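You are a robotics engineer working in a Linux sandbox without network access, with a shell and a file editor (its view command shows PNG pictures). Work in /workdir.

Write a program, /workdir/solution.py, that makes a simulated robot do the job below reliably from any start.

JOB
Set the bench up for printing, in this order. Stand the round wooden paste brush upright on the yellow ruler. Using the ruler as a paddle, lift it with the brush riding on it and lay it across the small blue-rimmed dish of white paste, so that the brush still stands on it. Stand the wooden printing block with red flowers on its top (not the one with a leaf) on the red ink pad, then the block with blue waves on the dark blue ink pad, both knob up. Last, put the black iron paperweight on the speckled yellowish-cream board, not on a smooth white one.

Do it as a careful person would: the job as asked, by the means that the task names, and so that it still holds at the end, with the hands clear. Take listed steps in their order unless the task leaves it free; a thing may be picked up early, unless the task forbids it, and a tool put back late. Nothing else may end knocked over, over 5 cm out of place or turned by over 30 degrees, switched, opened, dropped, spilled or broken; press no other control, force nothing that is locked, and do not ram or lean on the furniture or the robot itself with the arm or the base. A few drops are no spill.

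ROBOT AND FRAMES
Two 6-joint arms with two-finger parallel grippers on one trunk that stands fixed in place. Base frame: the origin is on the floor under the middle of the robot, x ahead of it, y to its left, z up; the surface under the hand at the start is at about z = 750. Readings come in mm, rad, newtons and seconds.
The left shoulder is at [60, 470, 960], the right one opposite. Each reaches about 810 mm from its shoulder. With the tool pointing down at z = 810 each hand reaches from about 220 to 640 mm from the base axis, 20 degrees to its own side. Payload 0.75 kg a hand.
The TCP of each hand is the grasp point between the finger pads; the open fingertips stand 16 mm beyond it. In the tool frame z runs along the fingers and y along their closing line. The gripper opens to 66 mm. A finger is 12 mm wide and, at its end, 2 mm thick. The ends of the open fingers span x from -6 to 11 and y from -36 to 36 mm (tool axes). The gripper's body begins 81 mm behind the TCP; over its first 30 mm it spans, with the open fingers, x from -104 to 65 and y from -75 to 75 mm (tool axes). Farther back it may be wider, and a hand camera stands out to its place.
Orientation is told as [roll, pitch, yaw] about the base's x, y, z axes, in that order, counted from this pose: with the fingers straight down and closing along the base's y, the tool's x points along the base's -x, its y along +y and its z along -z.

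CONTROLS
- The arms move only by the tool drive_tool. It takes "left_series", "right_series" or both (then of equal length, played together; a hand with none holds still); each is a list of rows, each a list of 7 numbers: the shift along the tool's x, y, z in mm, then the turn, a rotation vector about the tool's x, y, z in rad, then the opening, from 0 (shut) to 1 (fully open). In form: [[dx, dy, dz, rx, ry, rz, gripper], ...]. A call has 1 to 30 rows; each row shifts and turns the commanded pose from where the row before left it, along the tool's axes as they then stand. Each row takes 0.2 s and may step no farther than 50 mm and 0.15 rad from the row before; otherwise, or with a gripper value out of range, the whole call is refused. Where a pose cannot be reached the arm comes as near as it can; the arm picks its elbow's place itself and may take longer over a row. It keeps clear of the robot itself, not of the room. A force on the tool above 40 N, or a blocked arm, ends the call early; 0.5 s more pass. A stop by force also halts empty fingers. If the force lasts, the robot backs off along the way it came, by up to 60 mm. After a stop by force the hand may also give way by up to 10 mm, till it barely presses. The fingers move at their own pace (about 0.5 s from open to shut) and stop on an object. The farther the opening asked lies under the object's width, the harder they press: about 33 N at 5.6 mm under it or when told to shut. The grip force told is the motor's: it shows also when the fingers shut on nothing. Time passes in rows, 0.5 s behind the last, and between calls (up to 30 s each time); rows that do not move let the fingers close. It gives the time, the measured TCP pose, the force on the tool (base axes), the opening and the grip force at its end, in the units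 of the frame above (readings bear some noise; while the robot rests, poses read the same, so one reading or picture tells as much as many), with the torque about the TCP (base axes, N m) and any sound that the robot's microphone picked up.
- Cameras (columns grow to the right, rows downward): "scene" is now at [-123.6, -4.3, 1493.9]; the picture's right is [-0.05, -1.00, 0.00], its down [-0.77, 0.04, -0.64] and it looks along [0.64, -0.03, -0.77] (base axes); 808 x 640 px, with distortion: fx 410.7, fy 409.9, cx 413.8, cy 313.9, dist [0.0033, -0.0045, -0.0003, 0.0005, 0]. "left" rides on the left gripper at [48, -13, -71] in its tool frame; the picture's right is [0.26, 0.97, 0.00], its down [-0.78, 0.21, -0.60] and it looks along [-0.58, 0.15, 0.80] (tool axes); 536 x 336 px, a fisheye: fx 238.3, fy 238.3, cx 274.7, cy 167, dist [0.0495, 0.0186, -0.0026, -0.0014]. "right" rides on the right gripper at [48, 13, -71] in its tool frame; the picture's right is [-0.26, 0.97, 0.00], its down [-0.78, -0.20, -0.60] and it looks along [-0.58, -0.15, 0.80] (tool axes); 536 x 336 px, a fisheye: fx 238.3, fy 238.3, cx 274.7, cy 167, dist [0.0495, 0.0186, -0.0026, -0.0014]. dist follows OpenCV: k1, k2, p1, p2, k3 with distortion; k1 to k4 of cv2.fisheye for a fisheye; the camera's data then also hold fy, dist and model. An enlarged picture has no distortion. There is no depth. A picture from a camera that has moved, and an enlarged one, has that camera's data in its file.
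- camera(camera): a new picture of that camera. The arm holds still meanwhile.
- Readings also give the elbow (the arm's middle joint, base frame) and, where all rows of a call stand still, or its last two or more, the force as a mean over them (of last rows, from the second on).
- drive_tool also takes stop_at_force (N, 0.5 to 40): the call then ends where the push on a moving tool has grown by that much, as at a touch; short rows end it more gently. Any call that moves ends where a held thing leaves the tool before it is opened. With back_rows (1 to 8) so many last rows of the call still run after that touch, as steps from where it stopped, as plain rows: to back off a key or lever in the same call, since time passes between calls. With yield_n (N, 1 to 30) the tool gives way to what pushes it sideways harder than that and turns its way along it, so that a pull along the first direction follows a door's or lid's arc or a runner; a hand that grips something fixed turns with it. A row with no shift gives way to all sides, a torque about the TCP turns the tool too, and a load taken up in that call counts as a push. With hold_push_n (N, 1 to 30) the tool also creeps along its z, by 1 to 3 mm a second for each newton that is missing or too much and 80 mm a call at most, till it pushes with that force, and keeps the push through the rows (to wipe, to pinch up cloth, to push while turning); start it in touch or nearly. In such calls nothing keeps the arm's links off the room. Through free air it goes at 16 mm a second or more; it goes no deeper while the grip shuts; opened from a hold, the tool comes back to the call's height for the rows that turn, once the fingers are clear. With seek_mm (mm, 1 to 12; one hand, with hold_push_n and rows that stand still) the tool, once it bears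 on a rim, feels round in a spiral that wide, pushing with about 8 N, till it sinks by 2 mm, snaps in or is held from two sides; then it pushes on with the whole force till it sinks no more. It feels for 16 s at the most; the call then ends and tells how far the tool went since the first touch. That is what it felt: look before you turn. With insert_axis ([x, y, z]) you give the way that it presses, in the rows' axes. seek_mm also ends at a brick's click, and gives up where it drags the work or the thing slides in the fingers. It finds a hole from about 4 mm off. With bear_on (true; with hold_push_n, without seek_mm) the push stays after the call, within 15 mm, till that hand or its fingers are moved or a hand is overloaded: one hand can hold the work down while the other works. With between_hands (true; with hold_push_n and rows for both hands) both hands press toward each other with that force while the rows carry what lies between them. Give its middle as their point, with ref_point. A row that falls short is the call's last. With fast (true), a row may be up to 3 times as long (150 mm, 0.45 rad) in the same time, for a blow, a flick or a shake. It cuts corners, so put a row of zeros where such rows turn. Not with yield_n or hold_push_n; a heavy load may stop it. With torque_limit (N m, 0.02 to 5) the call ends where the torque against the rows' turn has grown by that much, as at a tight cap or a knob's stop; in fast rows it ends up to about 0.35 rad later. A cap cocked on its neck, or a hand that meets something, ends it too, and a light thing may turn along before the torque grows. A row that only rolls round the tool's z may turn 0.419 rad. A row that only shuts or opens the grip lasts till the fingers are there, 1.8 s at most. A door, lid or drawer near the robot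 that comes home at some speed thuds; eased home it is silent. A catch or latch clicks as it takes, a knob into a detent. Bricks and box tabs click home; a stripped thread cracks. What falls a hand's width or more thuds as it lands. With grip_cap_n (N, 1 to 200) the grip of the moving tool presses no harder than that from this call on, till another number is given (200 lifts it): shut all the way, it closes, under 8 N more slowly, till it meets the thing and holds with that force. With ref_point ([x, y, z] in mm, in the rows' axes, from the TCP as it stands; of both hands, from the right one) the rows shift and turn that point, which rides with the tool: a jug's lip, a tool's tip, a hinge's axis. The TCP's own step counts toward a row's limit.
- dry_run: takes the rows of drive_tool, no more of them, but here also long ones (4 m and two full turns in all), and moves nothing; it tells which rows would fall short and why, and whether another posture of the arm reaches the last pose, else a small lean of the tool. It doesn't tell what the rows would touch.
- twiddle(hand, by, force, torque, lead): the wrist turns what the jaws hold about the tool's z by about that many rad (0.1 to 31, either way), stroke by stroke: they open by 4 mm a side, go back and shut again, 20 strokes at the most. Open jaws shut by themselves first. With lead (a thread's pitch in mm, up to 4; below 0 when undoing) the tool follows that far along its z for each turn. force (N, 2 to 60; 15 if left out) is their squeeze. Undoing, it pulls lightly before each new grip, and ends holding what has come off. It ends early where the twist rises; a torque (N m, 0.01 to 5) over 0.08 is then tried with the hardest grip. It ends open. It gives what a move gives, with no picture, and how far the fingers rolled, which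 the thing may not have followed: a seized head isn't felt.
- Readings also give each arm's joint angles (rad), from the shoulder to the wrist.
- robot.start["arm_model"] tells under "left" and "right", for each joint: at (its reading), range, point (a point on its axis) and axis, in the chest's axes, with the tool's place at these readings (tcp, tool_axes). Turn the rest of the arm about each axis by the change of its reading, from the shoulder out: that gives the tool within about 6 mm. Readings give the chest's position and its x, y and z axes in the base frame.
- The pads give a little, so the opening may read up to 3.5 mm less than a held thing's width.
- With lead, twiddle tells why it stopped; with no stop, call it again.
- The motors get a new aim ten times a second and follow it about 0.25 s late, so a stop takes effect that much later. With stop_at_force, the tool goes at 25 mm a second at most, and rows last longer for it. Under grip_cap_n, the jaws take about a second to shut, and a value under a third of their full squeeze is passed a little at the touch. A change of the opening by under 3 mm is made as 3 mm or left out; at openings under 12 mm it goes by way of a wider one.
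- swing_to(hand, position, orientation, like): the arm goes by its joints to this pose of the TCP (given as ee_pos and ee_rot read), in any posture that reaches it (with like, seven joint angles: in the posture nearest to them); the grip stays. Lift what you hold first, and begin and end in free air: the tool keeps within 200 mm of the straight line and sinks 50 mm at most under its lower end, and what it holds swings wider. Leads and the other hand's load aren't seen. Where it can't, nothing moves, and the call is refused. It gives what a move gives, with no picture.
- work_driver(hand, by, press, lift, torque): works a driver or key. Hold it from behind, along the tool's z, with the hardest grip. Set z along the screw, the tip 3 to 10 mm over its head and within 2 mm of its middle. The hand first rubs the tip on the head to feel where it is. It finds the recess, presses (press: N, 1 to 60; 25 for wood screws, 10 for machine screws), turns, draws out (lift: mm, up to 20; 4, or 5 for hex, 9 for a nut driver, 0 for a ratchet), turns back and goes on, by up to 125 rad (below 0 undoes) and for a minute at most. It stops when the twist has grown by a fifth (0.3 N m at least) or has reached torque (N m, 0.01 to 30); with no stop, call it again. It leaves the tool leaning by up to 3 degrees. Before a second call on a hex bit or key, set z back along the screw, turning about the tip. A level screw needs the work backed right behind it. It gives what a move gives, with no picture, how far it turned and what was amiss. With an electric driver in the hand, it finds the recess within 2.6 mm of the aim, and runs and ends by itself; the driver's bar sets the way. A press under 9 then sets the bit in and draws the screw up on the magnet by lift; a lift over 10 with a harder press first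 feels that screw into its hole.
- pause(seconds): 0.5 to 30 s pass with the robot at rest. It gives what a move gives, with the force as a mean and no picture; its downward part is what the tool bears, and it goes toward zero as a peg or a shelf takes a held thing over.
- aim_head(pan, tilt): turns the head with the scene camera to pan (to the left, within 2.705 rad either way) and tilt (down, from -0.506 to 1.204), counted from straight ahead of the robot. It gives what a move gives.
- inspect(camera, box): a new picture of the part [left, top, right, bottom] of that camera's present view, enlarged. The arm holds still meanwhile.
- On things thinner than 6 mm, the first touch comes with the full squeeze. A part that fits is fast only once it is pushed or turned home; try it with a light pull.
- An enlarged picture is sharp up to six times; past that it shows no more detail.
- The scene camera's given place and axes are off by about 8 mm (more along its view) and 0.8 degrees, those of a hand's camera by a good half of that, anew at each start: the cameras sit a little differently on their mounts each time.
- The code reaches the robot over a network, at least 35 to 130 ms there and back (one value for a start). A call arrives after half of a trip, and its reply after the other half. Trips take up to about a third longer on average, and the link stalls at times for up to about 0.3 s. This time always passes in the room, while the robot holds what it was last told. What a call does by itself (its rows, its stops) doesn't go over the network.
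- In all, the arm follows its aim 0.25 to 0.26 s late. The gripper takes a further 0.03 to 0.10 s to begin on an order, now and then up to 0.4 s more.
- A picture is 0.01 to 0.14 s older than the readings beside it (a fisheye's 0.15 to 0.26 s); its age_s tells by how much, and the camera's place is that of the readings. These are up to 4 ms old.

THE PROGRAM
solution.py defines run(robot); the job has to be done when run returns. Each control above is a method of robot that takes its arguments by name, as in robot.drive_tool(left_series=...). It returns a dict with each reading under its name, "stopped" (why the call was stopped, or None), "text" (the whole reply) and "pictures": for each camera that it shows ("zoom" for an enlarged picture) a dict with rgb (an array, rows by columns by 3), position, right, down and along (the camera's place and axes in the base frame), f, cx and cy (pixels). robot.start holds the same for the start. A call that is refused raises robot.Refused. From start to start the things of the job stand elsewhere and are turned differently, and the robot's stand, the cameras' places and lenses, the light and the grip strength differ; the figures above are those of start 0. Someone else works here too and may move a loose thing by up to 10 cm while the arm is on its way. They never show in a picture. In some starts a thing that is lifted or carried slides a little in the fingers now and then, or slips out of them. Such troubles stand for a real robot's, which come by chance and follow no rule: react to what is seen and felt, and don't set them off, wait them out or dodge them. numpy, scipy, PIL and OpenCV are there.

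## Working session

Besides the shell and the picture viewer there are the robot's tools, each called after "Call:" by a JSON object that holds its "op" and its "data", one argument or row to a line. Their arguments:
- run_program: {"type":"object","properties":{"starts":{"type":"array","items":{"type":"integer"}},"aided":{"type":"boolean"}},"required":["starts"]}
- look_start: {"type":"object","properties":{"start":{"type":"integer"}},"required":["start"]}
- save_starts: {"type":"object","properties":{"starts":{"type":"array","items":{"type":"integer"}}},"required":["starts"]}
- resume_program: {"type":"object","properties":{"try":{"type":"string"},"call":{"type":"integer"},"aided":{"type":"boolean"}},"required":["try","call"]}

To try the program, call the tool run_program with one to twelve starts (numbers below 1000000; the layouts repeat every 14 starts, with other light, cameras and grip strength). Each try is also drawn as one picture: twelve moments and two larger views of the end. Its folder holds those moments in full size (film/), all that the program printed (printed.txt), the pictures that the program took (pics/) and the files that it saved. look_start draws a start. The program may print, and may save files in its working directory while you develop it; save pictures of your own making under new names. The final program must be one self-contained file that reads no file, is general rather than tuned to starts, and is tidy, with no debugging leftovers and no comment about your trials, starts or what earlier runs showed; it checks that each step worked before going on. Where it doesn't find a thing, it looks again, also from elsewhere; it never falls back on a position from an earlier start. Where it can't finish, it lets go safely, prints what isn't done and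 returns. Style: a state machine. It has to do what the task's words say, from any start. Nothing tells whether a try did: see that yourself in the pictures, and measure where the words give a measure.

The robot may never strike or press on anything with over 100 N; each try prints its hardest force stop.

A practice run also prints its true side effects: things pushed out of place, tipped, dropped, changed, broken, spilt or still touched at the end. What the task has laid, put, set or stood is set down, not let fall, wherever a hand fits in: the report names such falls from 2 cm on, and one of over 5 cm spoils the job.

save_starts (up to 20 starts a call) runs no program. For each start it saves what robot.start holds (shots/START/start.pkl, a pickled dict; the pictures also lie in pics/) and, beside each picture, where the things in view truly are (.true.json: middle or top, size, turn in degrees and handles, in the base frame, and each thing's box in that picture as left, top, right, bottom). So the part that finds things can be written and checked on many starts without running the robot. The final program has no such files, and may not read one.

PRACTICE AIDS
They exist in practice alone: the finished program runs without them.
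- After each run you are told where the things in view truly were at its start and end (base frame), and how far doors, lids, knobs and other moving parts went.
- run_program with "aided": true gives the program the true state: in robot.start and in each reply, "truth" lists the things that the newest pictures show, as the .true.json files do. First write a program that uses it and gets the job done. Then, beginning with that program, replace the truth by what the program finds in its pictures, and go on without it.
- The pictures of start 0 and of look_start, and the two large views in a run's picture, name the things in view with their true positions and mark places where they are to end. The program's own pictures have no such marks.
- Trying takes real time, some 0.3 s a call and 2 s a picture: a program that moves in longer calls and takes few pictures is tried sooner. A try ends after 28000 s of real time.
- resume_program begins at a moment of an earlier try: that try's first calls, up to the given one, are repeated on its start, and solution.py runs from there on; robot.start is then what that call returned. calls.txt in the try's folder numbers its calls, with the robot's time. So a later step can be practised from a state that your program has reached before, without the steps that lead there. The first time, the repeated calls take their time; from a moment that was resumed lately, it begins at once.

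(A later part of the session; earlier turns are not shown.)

```bash
cd /workdir && ls && wc -l src/*.py dev/debug.py && cat dev/build.sh
```

```text
__pycache__
dev
pics
runs
shots
solution.py
src
start0
v
   92 src/a_head.py
  153 src/b_things.py
  289 src/c_vision.py
  256 src/d_arm.py
  253 src/e_plan.py
  398 src/f_job.py
   57 dev/debug.py
 1498 total
#!/bin/bash
cd /workdir; cat src/*.py dev/debug.py > solution.py; python -m py_compile solution.py && wc -l solution.py
```

```bash
cd /workdir && cat src/a_head.py src/b_things.py src/e_plan.py
```

```text
"""Set the bench up for printing.

The program is a state machine (class Job). It finds the things with the head
camera, measures the errors of both arms and of all cameras against them, and
then takes up the first step of the job that does not hold, until all do.

Lengths are in mm and angles in rad. A pose is a 4x4 matrix in the base frame.
"""
import itertools
from collections import Counter, defaultdict
from dataclasses import dataclass, field, replace

import cv2
import numpy as np
from scipy import ndimage
from scipy.spatial.transform import Rotation

TABLE = 750.0
UP = np.array([0.0, 0.0, 1.0])
CELL = 4.0
BENCH = np.stack(np.meshgrid(np.arange(140, 800, CELL), np.arange(-680, 680, CELL), [TABLE],
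                             indexing="ij"), -1)[:, :, 0]
SPOTS = BENCH[15:-20:2, ::2].reshape(-1, 3)


# ------------------------------------------------------------------ geometry

def turn(vector):
    """Rotation matrix of a rotation vector."""
    return cv2.Rodrigues(np.asarray(vector, float))[0]


def turn_vector(rotation):
    return Rotation.from_matrix(rotation).as_rotvec()


def pose_of(position, rotation):
    pose = np.eye(4)
    pose[:3, :3], pose[:3, 3] = rotation, position
    return pose


def level_pose(position, yaw):
    return pose_of(position, turn(UP * yaw))


def shifted(pose, shift):
    return pose_of(pose[:3, 3] + shift, pose[:3, :3])


def nudged(pose, change):
    """The pose shifted by change[:3] and turned on the spot by change[3:]."""
    return pose_of(pose[:3, 3] + change[:3], turn(change[3:]) @ pose[:3, :3])


def change_between(start, end):
    """The inverse of nudged."""
    return np.r_[end[:3, 3] - start[:3, 3], turn_vector(end[:3, :3] @ start[:3, :3].T)]


def placed(pose, points):
    return np.asarray(points, float) @ pose[:3, :3].T + pose[:3, 3]


def seen_from(pose, points):
    return (np.asarray(points, float) - pose[:3, 3]) @ pose[:3, :3]


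def yaw_of(pose):
    return np.arctan2(pose[1, 0], pose[0, 0])


def wrapped(angle, period=2 * np.pi):
    return (angle + period / 2) % period - period / 2


def unit(vectors):
    return vectors / np.maximum(np.linalg.norm(vectors, axis=-1, keepdims=True), 1e-9)


def heading(angle):
    return np.stack([np.cos(angle), np.sin(angle), np.zeros_like(angle)], -1)


FINGERS_DOWN = np.diag([-1.0, 1.0, -1.0])


def tool_pose(position, yaw, lean=0.0):
    """A hand that faces toward yaw, its fingers tipped forward from straight down by lean."""
    return pose_of(position, turn(UP * yaw) @ turn([0, -lean, 0]) @ FINGERS_DOWN)



# -------------------------------------------------------------------- things

# Brightness, redness and blueness, as logarithms of the ratio to the bench's wood.
PALETTE = {
    "wood": (0.0, 0.0, 0.01), "shade": (-0.5, 0.02, -0.03), "stain": (-0.2, 0.2, 0.06),
    "amber": (-0.3, 0.12, -0.24), "brown": (-0.6, 0.39, -0.17), "red": (-1.0, 0.9, 0.17),
    "yellow": (0.3, -0.17, -0.36), "cream": (0.4, -0.23, 0.21), "white": (0.42, -0.25, 0.41),
    "wave": (0.03, -0.25, 0.41), "blue": (-0.42, -0.32, 0.57), "navy": (-0.95, -0.31, 0.83),
    "grey": (-0.38, -0.16, 0.35), "dark": (-0.95, -0.11, 0.29), "green": (-0.45, -0.85, 0.1),
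    "unseen": (9.0, 9.0, 9.0),
}
UNSEEN = len(PALETTE) - 1


def colours(names):
    """A table that tells for each label whether it is one of these colours."""
    return np.isin(list(PALETTE), names.split())


def box(half_x, half_y, z, step=9.0):
    """Points along a level rectangle, and their outward normals."""
    points, normals = [], []
    for sign in (1, -1):
        for x in np.linspace(4 - half_x, half_x - 4, int(2 * half_x / step) + 1):
            points.append([x, sign * half_y, z])
            normals.append([0, sign, 0])
        for y in np.linspace(4 - half_y, half_y - 4, int(2 * half_y / step) + 1):
            points.append([sign * half_x, y, z])
            normals.append([sign, 0, 0])
    return np.array([points, normals], float)


def arc(radius, z, first=-np.pi, last=np.pi, count=24):
    """Points along a level arc, and their outward normals."""
    normals = heading(first + (last - first) * (np.arange(count) + 0.5) / count)
    return np.array([normals * radius + UP * z, normals])


def lattice(xs, ys, zs):
    return np.array(list(itertools.product(xs, ys, zs)), float)


def patch(half_x, half_y, z, count_x=7, count_y=7):
    return lattice(np.linspace(-half_x, half_x, count_x), np.linspace(-half_y, half_y, count_y), [z])


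def slab(half_x, half_y, top):
    return patch(half_x, half_y, top, int(half_x / 5) + 2, int(half_y / 5) + 2)


def drum(radius, top):
    return np.vstack([arc(radius, top)[0], arc(radius / 2, top, count=8)[0]])


@dataclass
class Grip:
    height: float
    width: float
    opening: float
    beyond: float = 0.0     # how far beyond the TCP the pads meet the thing

    def holds(self, gap):
        return -7 < gap - self.width < 5


@dataclass(eq=False)
class Thing:
    """A thing of the job. Its origin is the middle of its foot; a round one's x faces the viewer."""

    name: str
    period: float           # the turn after which it looks the same; 0 for a round thing
    face: str               # the colours inside its outline
    contrast: tuple         # weights of red, green and blue that make that face stand out
    outline: np.ndarray     # points and normals
    marks: list             # (colours, points, weight): what it looks like; the face comes first
    parts: list             # the tops of its convex parts, the one at its foot first
    cover: str              # colours that may lie over it; the robot is dark
    seat: float = 0.0       # the height at which another thing stands on it
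    grip: Grip = None
    pose: np.ndarray = None
    change: np.ndarray = field(default_factory=lambda: np.zeros(6))

    @property
    def position(self):
        return self.pose[:3, 3]

    def pose_in(self, view):
        pose = nudged(self.pose, self.change)
        if self.period:
            return pose
        return level_pose(pose[:3, 3], np.arctan2(*(view.pose[:3, 3] - pose[:3, 3])[1::-1]))

    def covers(self, points, margin=0.0):
        """Whether the points lie over its foot, widened by the margin."""
        local, half = seen_from(self.pose, points)[..., :2], self.parts[0][:, :2].max(0) + margin
        if self.period:
            return (np.abs(local) < half).all(-1)
        return np.linalg.norm(local, axis=-1) < half[0]


def flat_marks(face, half_x, half_y, z, counts=(7, 7)):
    return [(face, patch(half_x - 4, half_y - 4, z, *counts), 1.0),
            (face, box(half_x + 6, half_y + 6, z, 16)[0], -1.0)]


def ink_pad(name, face, contrast, cover):
    return Thing(name, np.pi / 2, face, contrast, box(48.3, 48.3, 16, 11), flat_marks(face, 48, 48, 16),
                 [slab(54, 54, 18)], "dark brown stain white " + cover, seat=18)


def printing_block(name, period, face, contrast, marks):
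    marks += [(face, box(39, 39, 24, 12)[0], -0.6), ("brown stain", patch(6, 6, 58, 3, 3), 0.2),
              ("brown red " + face, box(33, 33, 12, 12)[0], 0.2)]
    return Thing(name, period, face, contrast, box(32.6, 32.6, 23.6, 8), marks,
                 [slab(33, 33, 24), drum(15, 73)], "dark brown", grip=Grip(62, 30, 56))


def known_things():
    """The things of the job, each after those that it can stand on."""
    white, blue = (0, 0, 1), (-1, 0, 1)
    flowers = np.vstack([arc(13, 24, count=10)[0] + [-9, 7, 0], arc(7, 24, count=8)[0] + [16.5, -16, 0],
                         arc(1.5, 24, count=4)[0] + [21, 18, 0]])
    bristles = np.vstack([arc(21, z, -1.2, 1.2, 9)[0] for z in (5, 11, 17)])
    handle = np.vstack([arc(20, 32, -1, 1, 6)[0], lattice([8], [-6, 6], [55, 65, 75])])
    ferrule_edge = arc(20, 25, -1.1, 1.1, 10) * [[[1]], [[-1]]]
    return [
        Thing("dish", 0, "white cream wave", white, arc(46.1, 22, count=36),
              [("white cream wave", arc(40, 22, count=32)[0], 0.8), ("blue wave navy grey", arc(48.2, 22)[0], 0.2),
               ("white cream wave", arc(55, 22)[0], -1.0)], [drum(50, 22)], "dark yellow amber", seat=22),
        ink_pad("red pad", "red", (0.7, -1.4, 0.35), "cream"),
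        ink_pad("blue pad", "navy", blue, "wave grey"),
        Thing("cream board", np.pi, "cream white", white, box(58.2, 65.7, 2, 13),
              [("cream white", patch(54, 61, 2), 0.5), ("cream", patch(54, 61, 2), 0.5),
               ("cream white", box(65, 73, 2, 16)[0], -0.5)],
              [slab(60.5, 68, 2)], "dark grey", seat=2),
        Thing("ruler", np.pi, "yellow", (-1.3, 2.6, -1.3), box(156, 17.15, 2.3, 9),
              flat_marks("yellow", 156, 17, 2.3, (32, 3)), [slab(156, 17, 3)], "dark amber",
              seat=3, grip=Grip(16, 34, 48)),
        printing_block("flower block", 2 * np.pi, "cream white", white,
                       [("cream white", box(30, 30, 24, 8)[0], 0.35), ("red", flowers, 0.25)]),
        printing_block("wave block", np.pi / 2, "wave blue grey", (-0.5, 0, 1.2),
                       [("wave blue grey", patch(28, 28, 24), 0.6)]),
        Thing("paperweight", 0, "dark grey", (-0.7, 0, 0),
              np.hstack([arc(28, 1, -1.5, 1.5, 14), arc(28, 11, 1.7, 2.7, 5), arc(28, 11, -2.7, -1.7, 5)]),
              [("dark grey", drum(24, 7), 0.7), ("dark", arc(24, 7)[0], 0.3), ("dark grey", arc(38, 7)[0], -0.8)],
              [drum(28, 20), drum(11, 40)], "", grip=Grip(31, 21, 48, 7)),
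        Thing("brush", 0, "dark grey", (-0.7, 0, 0), np.hstack([arc(22, 0, -1.5, 1.5, 16), ferrule_edge]),
              [("dark grey", bristles, 0.65), ("amber", handle, 0.35), ("dark grey", handle, -0.5),
               ("dark grey", arc(29, 0, -1.8, 1.8, 12)[0], -0.7)],
              [drum(22, 40), drum(13, 94)], "", grip=Grip(70, 25, 52)),
    ]


# ------------------------------------------------------------------ planning

PLATE_FRONT, PLATE_TOP = 180.0, 838.0       # the plate that the arms stand on
REACH = 580.0                               # from shoulder to wrist, short of a straight elbow
TWIST = 2.9
MARGINS = (4, 12, 24)
CLEARANCE = 10.0                            # over what is passed on the way
DEEP = 11.0                                 # how far the fingertips reach below the ruler in a firm grip
RAISE = DEEP + 3                            # how far one hand raises the ruler for the other


def solid(thing):
    """Points round each convex part of a thing where it stands."""
    return [placed(thing.pose, np.vstack([part, part * [1, 1, 0]])) for part in thing.parts]


def cells(points):
    index = np.rint((points[..., :2] - BENCH[0, 0, :2]) / CELL).astype(np.int32)
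    return np.clip(index, 0, np.array(BENCH.shape[:2], np.int32) - 1)


def clutter_in(views, things):
    """The heights to assume over the bench for the robot's plate and for all that is not known."""
    foreign = np.zeros(BENCH.shape[:2], bool)
    for view in views:
        for thing in things:
            for part in solid(thing):
                view.hide(part)
        foreign |= colours("white wave blue navy grey dark green yellow")[view.labels_at(BENCH + 10 * UP)]
    heights = TABLE + 38.0 * ndimage.binary_opening(foreign, np.ones((4, 4)))
    heights[BENCH[..., 0] <= PLATE_FRONT] = PLATE_TOP
    return heights


class Ground:
    """The height of what stands on the bench, widened by each of the margins."""

    def __init__(self, clutter, things):
        heights = clutter.astype(np.float32)
        for thing in things:
            for part in solid(thing):
                top = np.zeros_like(heights)
                cv2.fillConvexPoly(top, cv2.convexHull(cells(part)[:, ::-1].copy()), float(part[:, 2].max()))
                heights = np.maximum(heights, top)
        sizes = [(2 * int(margin / CELL) + 1,) * 2 for margin in MARGINS]
        self.heights = np.dstack([cv2.dilate(heights, cv2.getStructuringElement(cv2.MORPH_ELLIPSE, size))
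                                  for size in sizes])

    def overlap(self, points):
        """For each margin, how deep the points reach into the ground; 0 or less where they do not."""
        rows, columns = cells(points).T
        return (self.heights[rows, columns] - np.maximum(points[:, 2:], TABLE)).max(0)


def grips(thing, arm, depth):
    """Ways to take a thing: a cost, and the tool's pose in the thing's frame."""
    if thing.name == "ruler":
        # Its edges are pinched with upright fingers, beside the brush and outside the dish.
        for along, side, yaw in itertools.product((95, 110, 125, 134, 143), (1, -1), (0, np.pi)):
            yield ((along - 95) / 25) ** 2, tool_pose([along * side, 0, thing.grip.height - depth], yaw)
        return
    bearing = arm.stance_of(thing.pose)[0]
    for lean, twist in itertools.product(np.arange(0, 1.1, 0.15), np.arange(-1.6, 1.7, 0.4)):
        pose = tool_pose(thing.position + UP * thing.grip.height, bearing + twist, lean)
        yield 1.5 * lean, np.linalg.inv(thing.pose) @ pose @ level_pose(-UP * thing.grip.beyond, 0)


def goals_on(thing, support):
    """Poses for a thing on the middle of a support, and a cost: a square one is best set square."""
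    middle, square = support.position + UP * support.seat, thing.period and support.period
    for step in range(0, 360, 5 if thing.name == "ruler" else 15):
        yield 2.0 * bool(square and step % 90), level_pose(middle, yaw_of(support.pose) + np.radians(step))


def goals_on_bench(wish):
    """Poses on the bare bench; the nearer to the wished point, the cheaper."""
    places = lattice(range(270, 471, 20), range(-300, 301, 50), [TABLE])
    for place, step in itertools.product(places, range(0, 360, 15)):
        yield 1 + np.linalg.norm((place - wish)[:2]) / 40, level_pose(place, np.radians(step))


@dataclass
class Plan:
    arm: Arm
    thing: Thing
    support: Thing          # None for the bare bench
    grip: np.ndarray        # the tool's pose in the thing's frame
    goal: np.ndarray = None
    route: list = None      # the thing's poses between the take and the set-down
    heir: "Plan" = None     # the plan of the other hand, if that takes the thing over

    def stance_at(self, pose):
        """The hand's stance with the thing at a pose, but with the fingertips no lower than the bench."""
        stance = self.arm.stance_of(pose @ self.grip)
        return stance + Arm.RISE * max(0, TABLE + TIPS - stance[2])

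    def turned(self):
        """The angle by which the hand turns between the take and the set-down."""
        return (self.stance_at(self.goal) - self.stance_at(self.thing.pose)) @ [1, 0, 0, 1, 0]

    def hands(self):
        return [self.heir, self] if self.heir else [self]

    def feasible(self):
        stances = [self.stance_at(pose) for pose in (self.thing.pose, *self.route, self.goal)]
        return self.arm.can_follow([at_travel(stances[0]), *stances, at_travel(stances[-1])])


class Planner:
    """Chooses the hand, the grip, the final turn and the route for moving one thing.

    On the bench only the very fingertips get at the thin ruler. With two_hands, one hand raises
    it a little in that way, and the other takes it over in a firm grip and carries it.
    """

    def __init__(self, arms, things, clutter, thing, support, two_hands=False):
        self.arms, self.thing, self.support, self.two_hands = arms, thing, support, two_hands
        riders = [other for other in things if stands_on(other, thing)]
        staying = [other for other in things if other is not thing and other not in riders]
        self.riders, self.ground = Ground(np.full_like(clutter, TABLE), riders), Ground(clutter, staying)
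        self.around = Ground(clutter, [other for other in staying if other is not support])
        self.foot, self.hand = thing.parts[0] * [1, 1, 0], np.vstack(hand_parts(thing.grip.opening))
        self.pinches = list(self.takes(0)) if two_hands else []

    def room_cost(self, tool, ground):
        """The cost of the room left round the hand; infinite where it would touch."""
        touches = ground.overlap(placed(tool, self.hand)) > 0
        return np.inf if touches[0] else touches @ [0, 3, 1]

    def hand_cost(self, plan, pose):
        """The cost of the hand's stance with the thing at a pose; infinite where it does not work."""
        arm, tool = plan.arm, pose @ plan.grip
        stretch, twist = arm.stretch(tool), abs(arm.stance_of(tool)[3])
        above = arm.stretch(shifted(tool, UP * (TRAVEL - tool[2, 3])))
        if stretch > REACH or above > REACH + 18 or twist > TWIST:
            return np.inf
        return (max(0, stretch - 490) / 40) ** 2 + 0.3 * twist + self.room_cost(tool, self.ground)

    def goal_cost(self, goal):
        """The cost of the room left round the thing; it should not even hang over anything."""
        foot = placed(goal, self.foot)
        if self.around.overlap(foot)[0] > 0:
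            return np.inf
        return (self.around.overlap(foot * [1, 1, 0]) > 0) @ [20, 3, 1.5]

    def takes(self, depth=None):
        """The grips of either hand that keep clear of what rides on the thing, and their cost."""
        if depth is None:
            depth = DEEP * (self.two_hands or raised(self.thing.pose))
        for arm in self.arms:
            for cost, grip in grips(self.thing, arm, depth):
                cost += self.room_cost(self.thing.pose @ grip, self.riders)
                if cost < np.inf:
                    yield cost, Plan(arm, self.thing, self.support, grip)

    def opening(self, plan, pose):
        """The cost of beginning a plan with the thing at a pose, and the pinch that raises it, if any."""
        def own_end(hand):
            return pose[1, 0] * np.sign(hand.grip[0, 3] * hand.arm.shoulder[1]) > 0.7

        def room(hand):
            return (placed(hand.grip, self.hand)[:, 0] * np.sign(hand.grip[0, 3])).min()

        if not self.two_hands:
            return self.hand_cost(plan, pose), None
        cost = self.hand_cost(plan, shifted(pose, UP * RAISE)) if own_end(plan) else np.inf
        choices = [(cost + more + self.hand_cost(pinch, pose), pinch) for more, pinch in self.pinches
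                   if cost < np.inf and pinch.arm is not plan.arm and own_end(pinch) and room(pinch) + room(plan) > 40]
        return cheapest(choices + [(np.inf, None)])[0]

    def endings(self, plan, goals):
        """The plan with each goal that works, and the cost."""
        for cost, goal in goals:
            cost += self.hand_cost(plan, goal)
            if cost < np.inf:
                yield cost, replace(plan, goal=goal)

    def free(self, goals):
        return [pair for pair in ((cost + self.goal_cost(goal), goal) for cost, goal in goals) if pair[0] < np.inf]

    def find_route(self, plan):
        """Give the plan the lowest way round or over what stands between. Tells its cost."""
        arm, source, first = plan.arm, self.thing.pose, []
        under_plate = PLATE_FRONT + 25 - placed(source, self.foot)[:, 0].min()
        if under_plate > 0:
            first = [shifted(source, [out, 0, RAISE]) for out in (0, under_plate)]
            source = shifted(source, [under_plate, 0, 0])
        start, end = plan.stance_at(source), plan.stance_at(plan.goal)
        sag = 4 + 0.03 * np.linalg.norm((self.foot - plan.grip[:3, 3])[:, :2], axis=1, keepdims=True)
        moving = np.vstack(hand_parts(self.thing.grip.width) + [seen_from(plan.grip, self.foot - UP * sag)])
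        moving = moving[placed(arm.pose_for(start), moving)[:, 2] < start[2] + 110]
        middle, turned = (source + plan.goal)[:3, 3] / 2, plan.turned()
        vias = lattice(*[[0, -70, 70, -140, 140]] * 2, [0, -0.5, 0.5] if self.thing.name == "ruler" else [0])
        detours = np.linalg.norm(vias * [0.01, 0.01, 1], axis=1)
        best, lowest, resting = np.inf, max(start[2], end[2]) + CLEARANCE, (source @ plan.grip)[2, 3]
        for detour, (x, y, early) in cheapest(zip(detours, vias)):
            if detour + (lowest - resting) / 10 >= best:
                break
            via = plan.stance_at(level_pose(middle + [x, y, 0], yaw_of(source) + (0.5 + early) * turned))
            corners = np.array([start, via, end] if detour else [start, end])
            corners[:, 2] = lowest
            swept = np.vstack([placed(arm.pose_for(stance), moving)
                               for leg in zip(corners, corners[1:]) for stance in np.linspace(*leg, 18)])
            corners[:, 2] += max(0, self.ground.overlap(swept)[1] + CLEARANCE)
            lift = corners[0, 2] - resting
            cost = detour + lift / 10 + 6 * (lift > 50)
            tools = [arm.pose_for(corner) for corner in corners]
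            if cost < best and max(map(arm.stretch, tools)) < REACH + 10 and np.abs(corners[:, 3]).max() < TWIST:
                best, plan.route = cost, first + [tool @ np.linalg.inv(plan.grip) for tool in tools]
        return best

    def best(self, goals, held=None):
        """The cheapest plan that the arms can follow, or None. A plan under way keeps its grip."""
        source, goals, sorts = self.thing.pose, cheapest(self.free(goals))[:150], defaultdict(list)
        for cost, take in [(0, replace(held, support=self.support, heir=None))] if held else self.takes():
            cost += 0 if held else self.opening(take, source)[0]
            for more, plan in self.endings(take, goals if cost < np.inf else []):
                turned = plan.turned()
                sort = plan.arm, round(plan.grip[0, 3] / 150), round(turned / 0.4)
                sorts[sort].append((cost + more + 0.3 * abs(turned) * (1 + abs(turned)), plan))
        varied = cheapest(choice for sort in sorts.values() for choice in cheapest(sort)[:2])[:30]
        for cost, plan in cheapest((cost + self.find_route(plan), plan) for cost, plan in varied):
            pinch = self.opening(plan, source)[1]
            plan = replace(pinch, support=None, goal=source, route=[], heir=plan) if pinch else plan
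            if cost < np.inf and all(hand.feasible() for hand in plan.hands()):
                note("  plan", round(cost, 1), describe(plan))
                return plan
        return None

    def stopovers(self):
        """Poses on the bench from which the thing can be taken on to its support, and the cost."""
        goals = self.free(goals_on(self.thing, self.support))
        onward = cheapest((cost + more, plan) for cost, take in self.takes()
                          for more, plan in cheapest(self.endings(take, goals))[:1])[:12]
        stops = cheapest(self.free(goals_on_bench(self.thing.position)))[:400] if onward else []
        for cost, stop in stops:
            yield cost + min(more + self.opening(plan, stop)[0] for more, plan in onward), stop


def cheapest(choices):
    return sorted(choices, key=lambda choice: choice[0])


def raised(pose):
    """Whether a thing at this pose leaves room for the fingertips below it."""
    return pose[2, 3] > TABLE + RAISE


def stands_on(thing, support):
    return bool(support.seat and abs(thing.position[2] - support.position[2] - support.seat) < 0.5
                and support.covers(thing.position))
```

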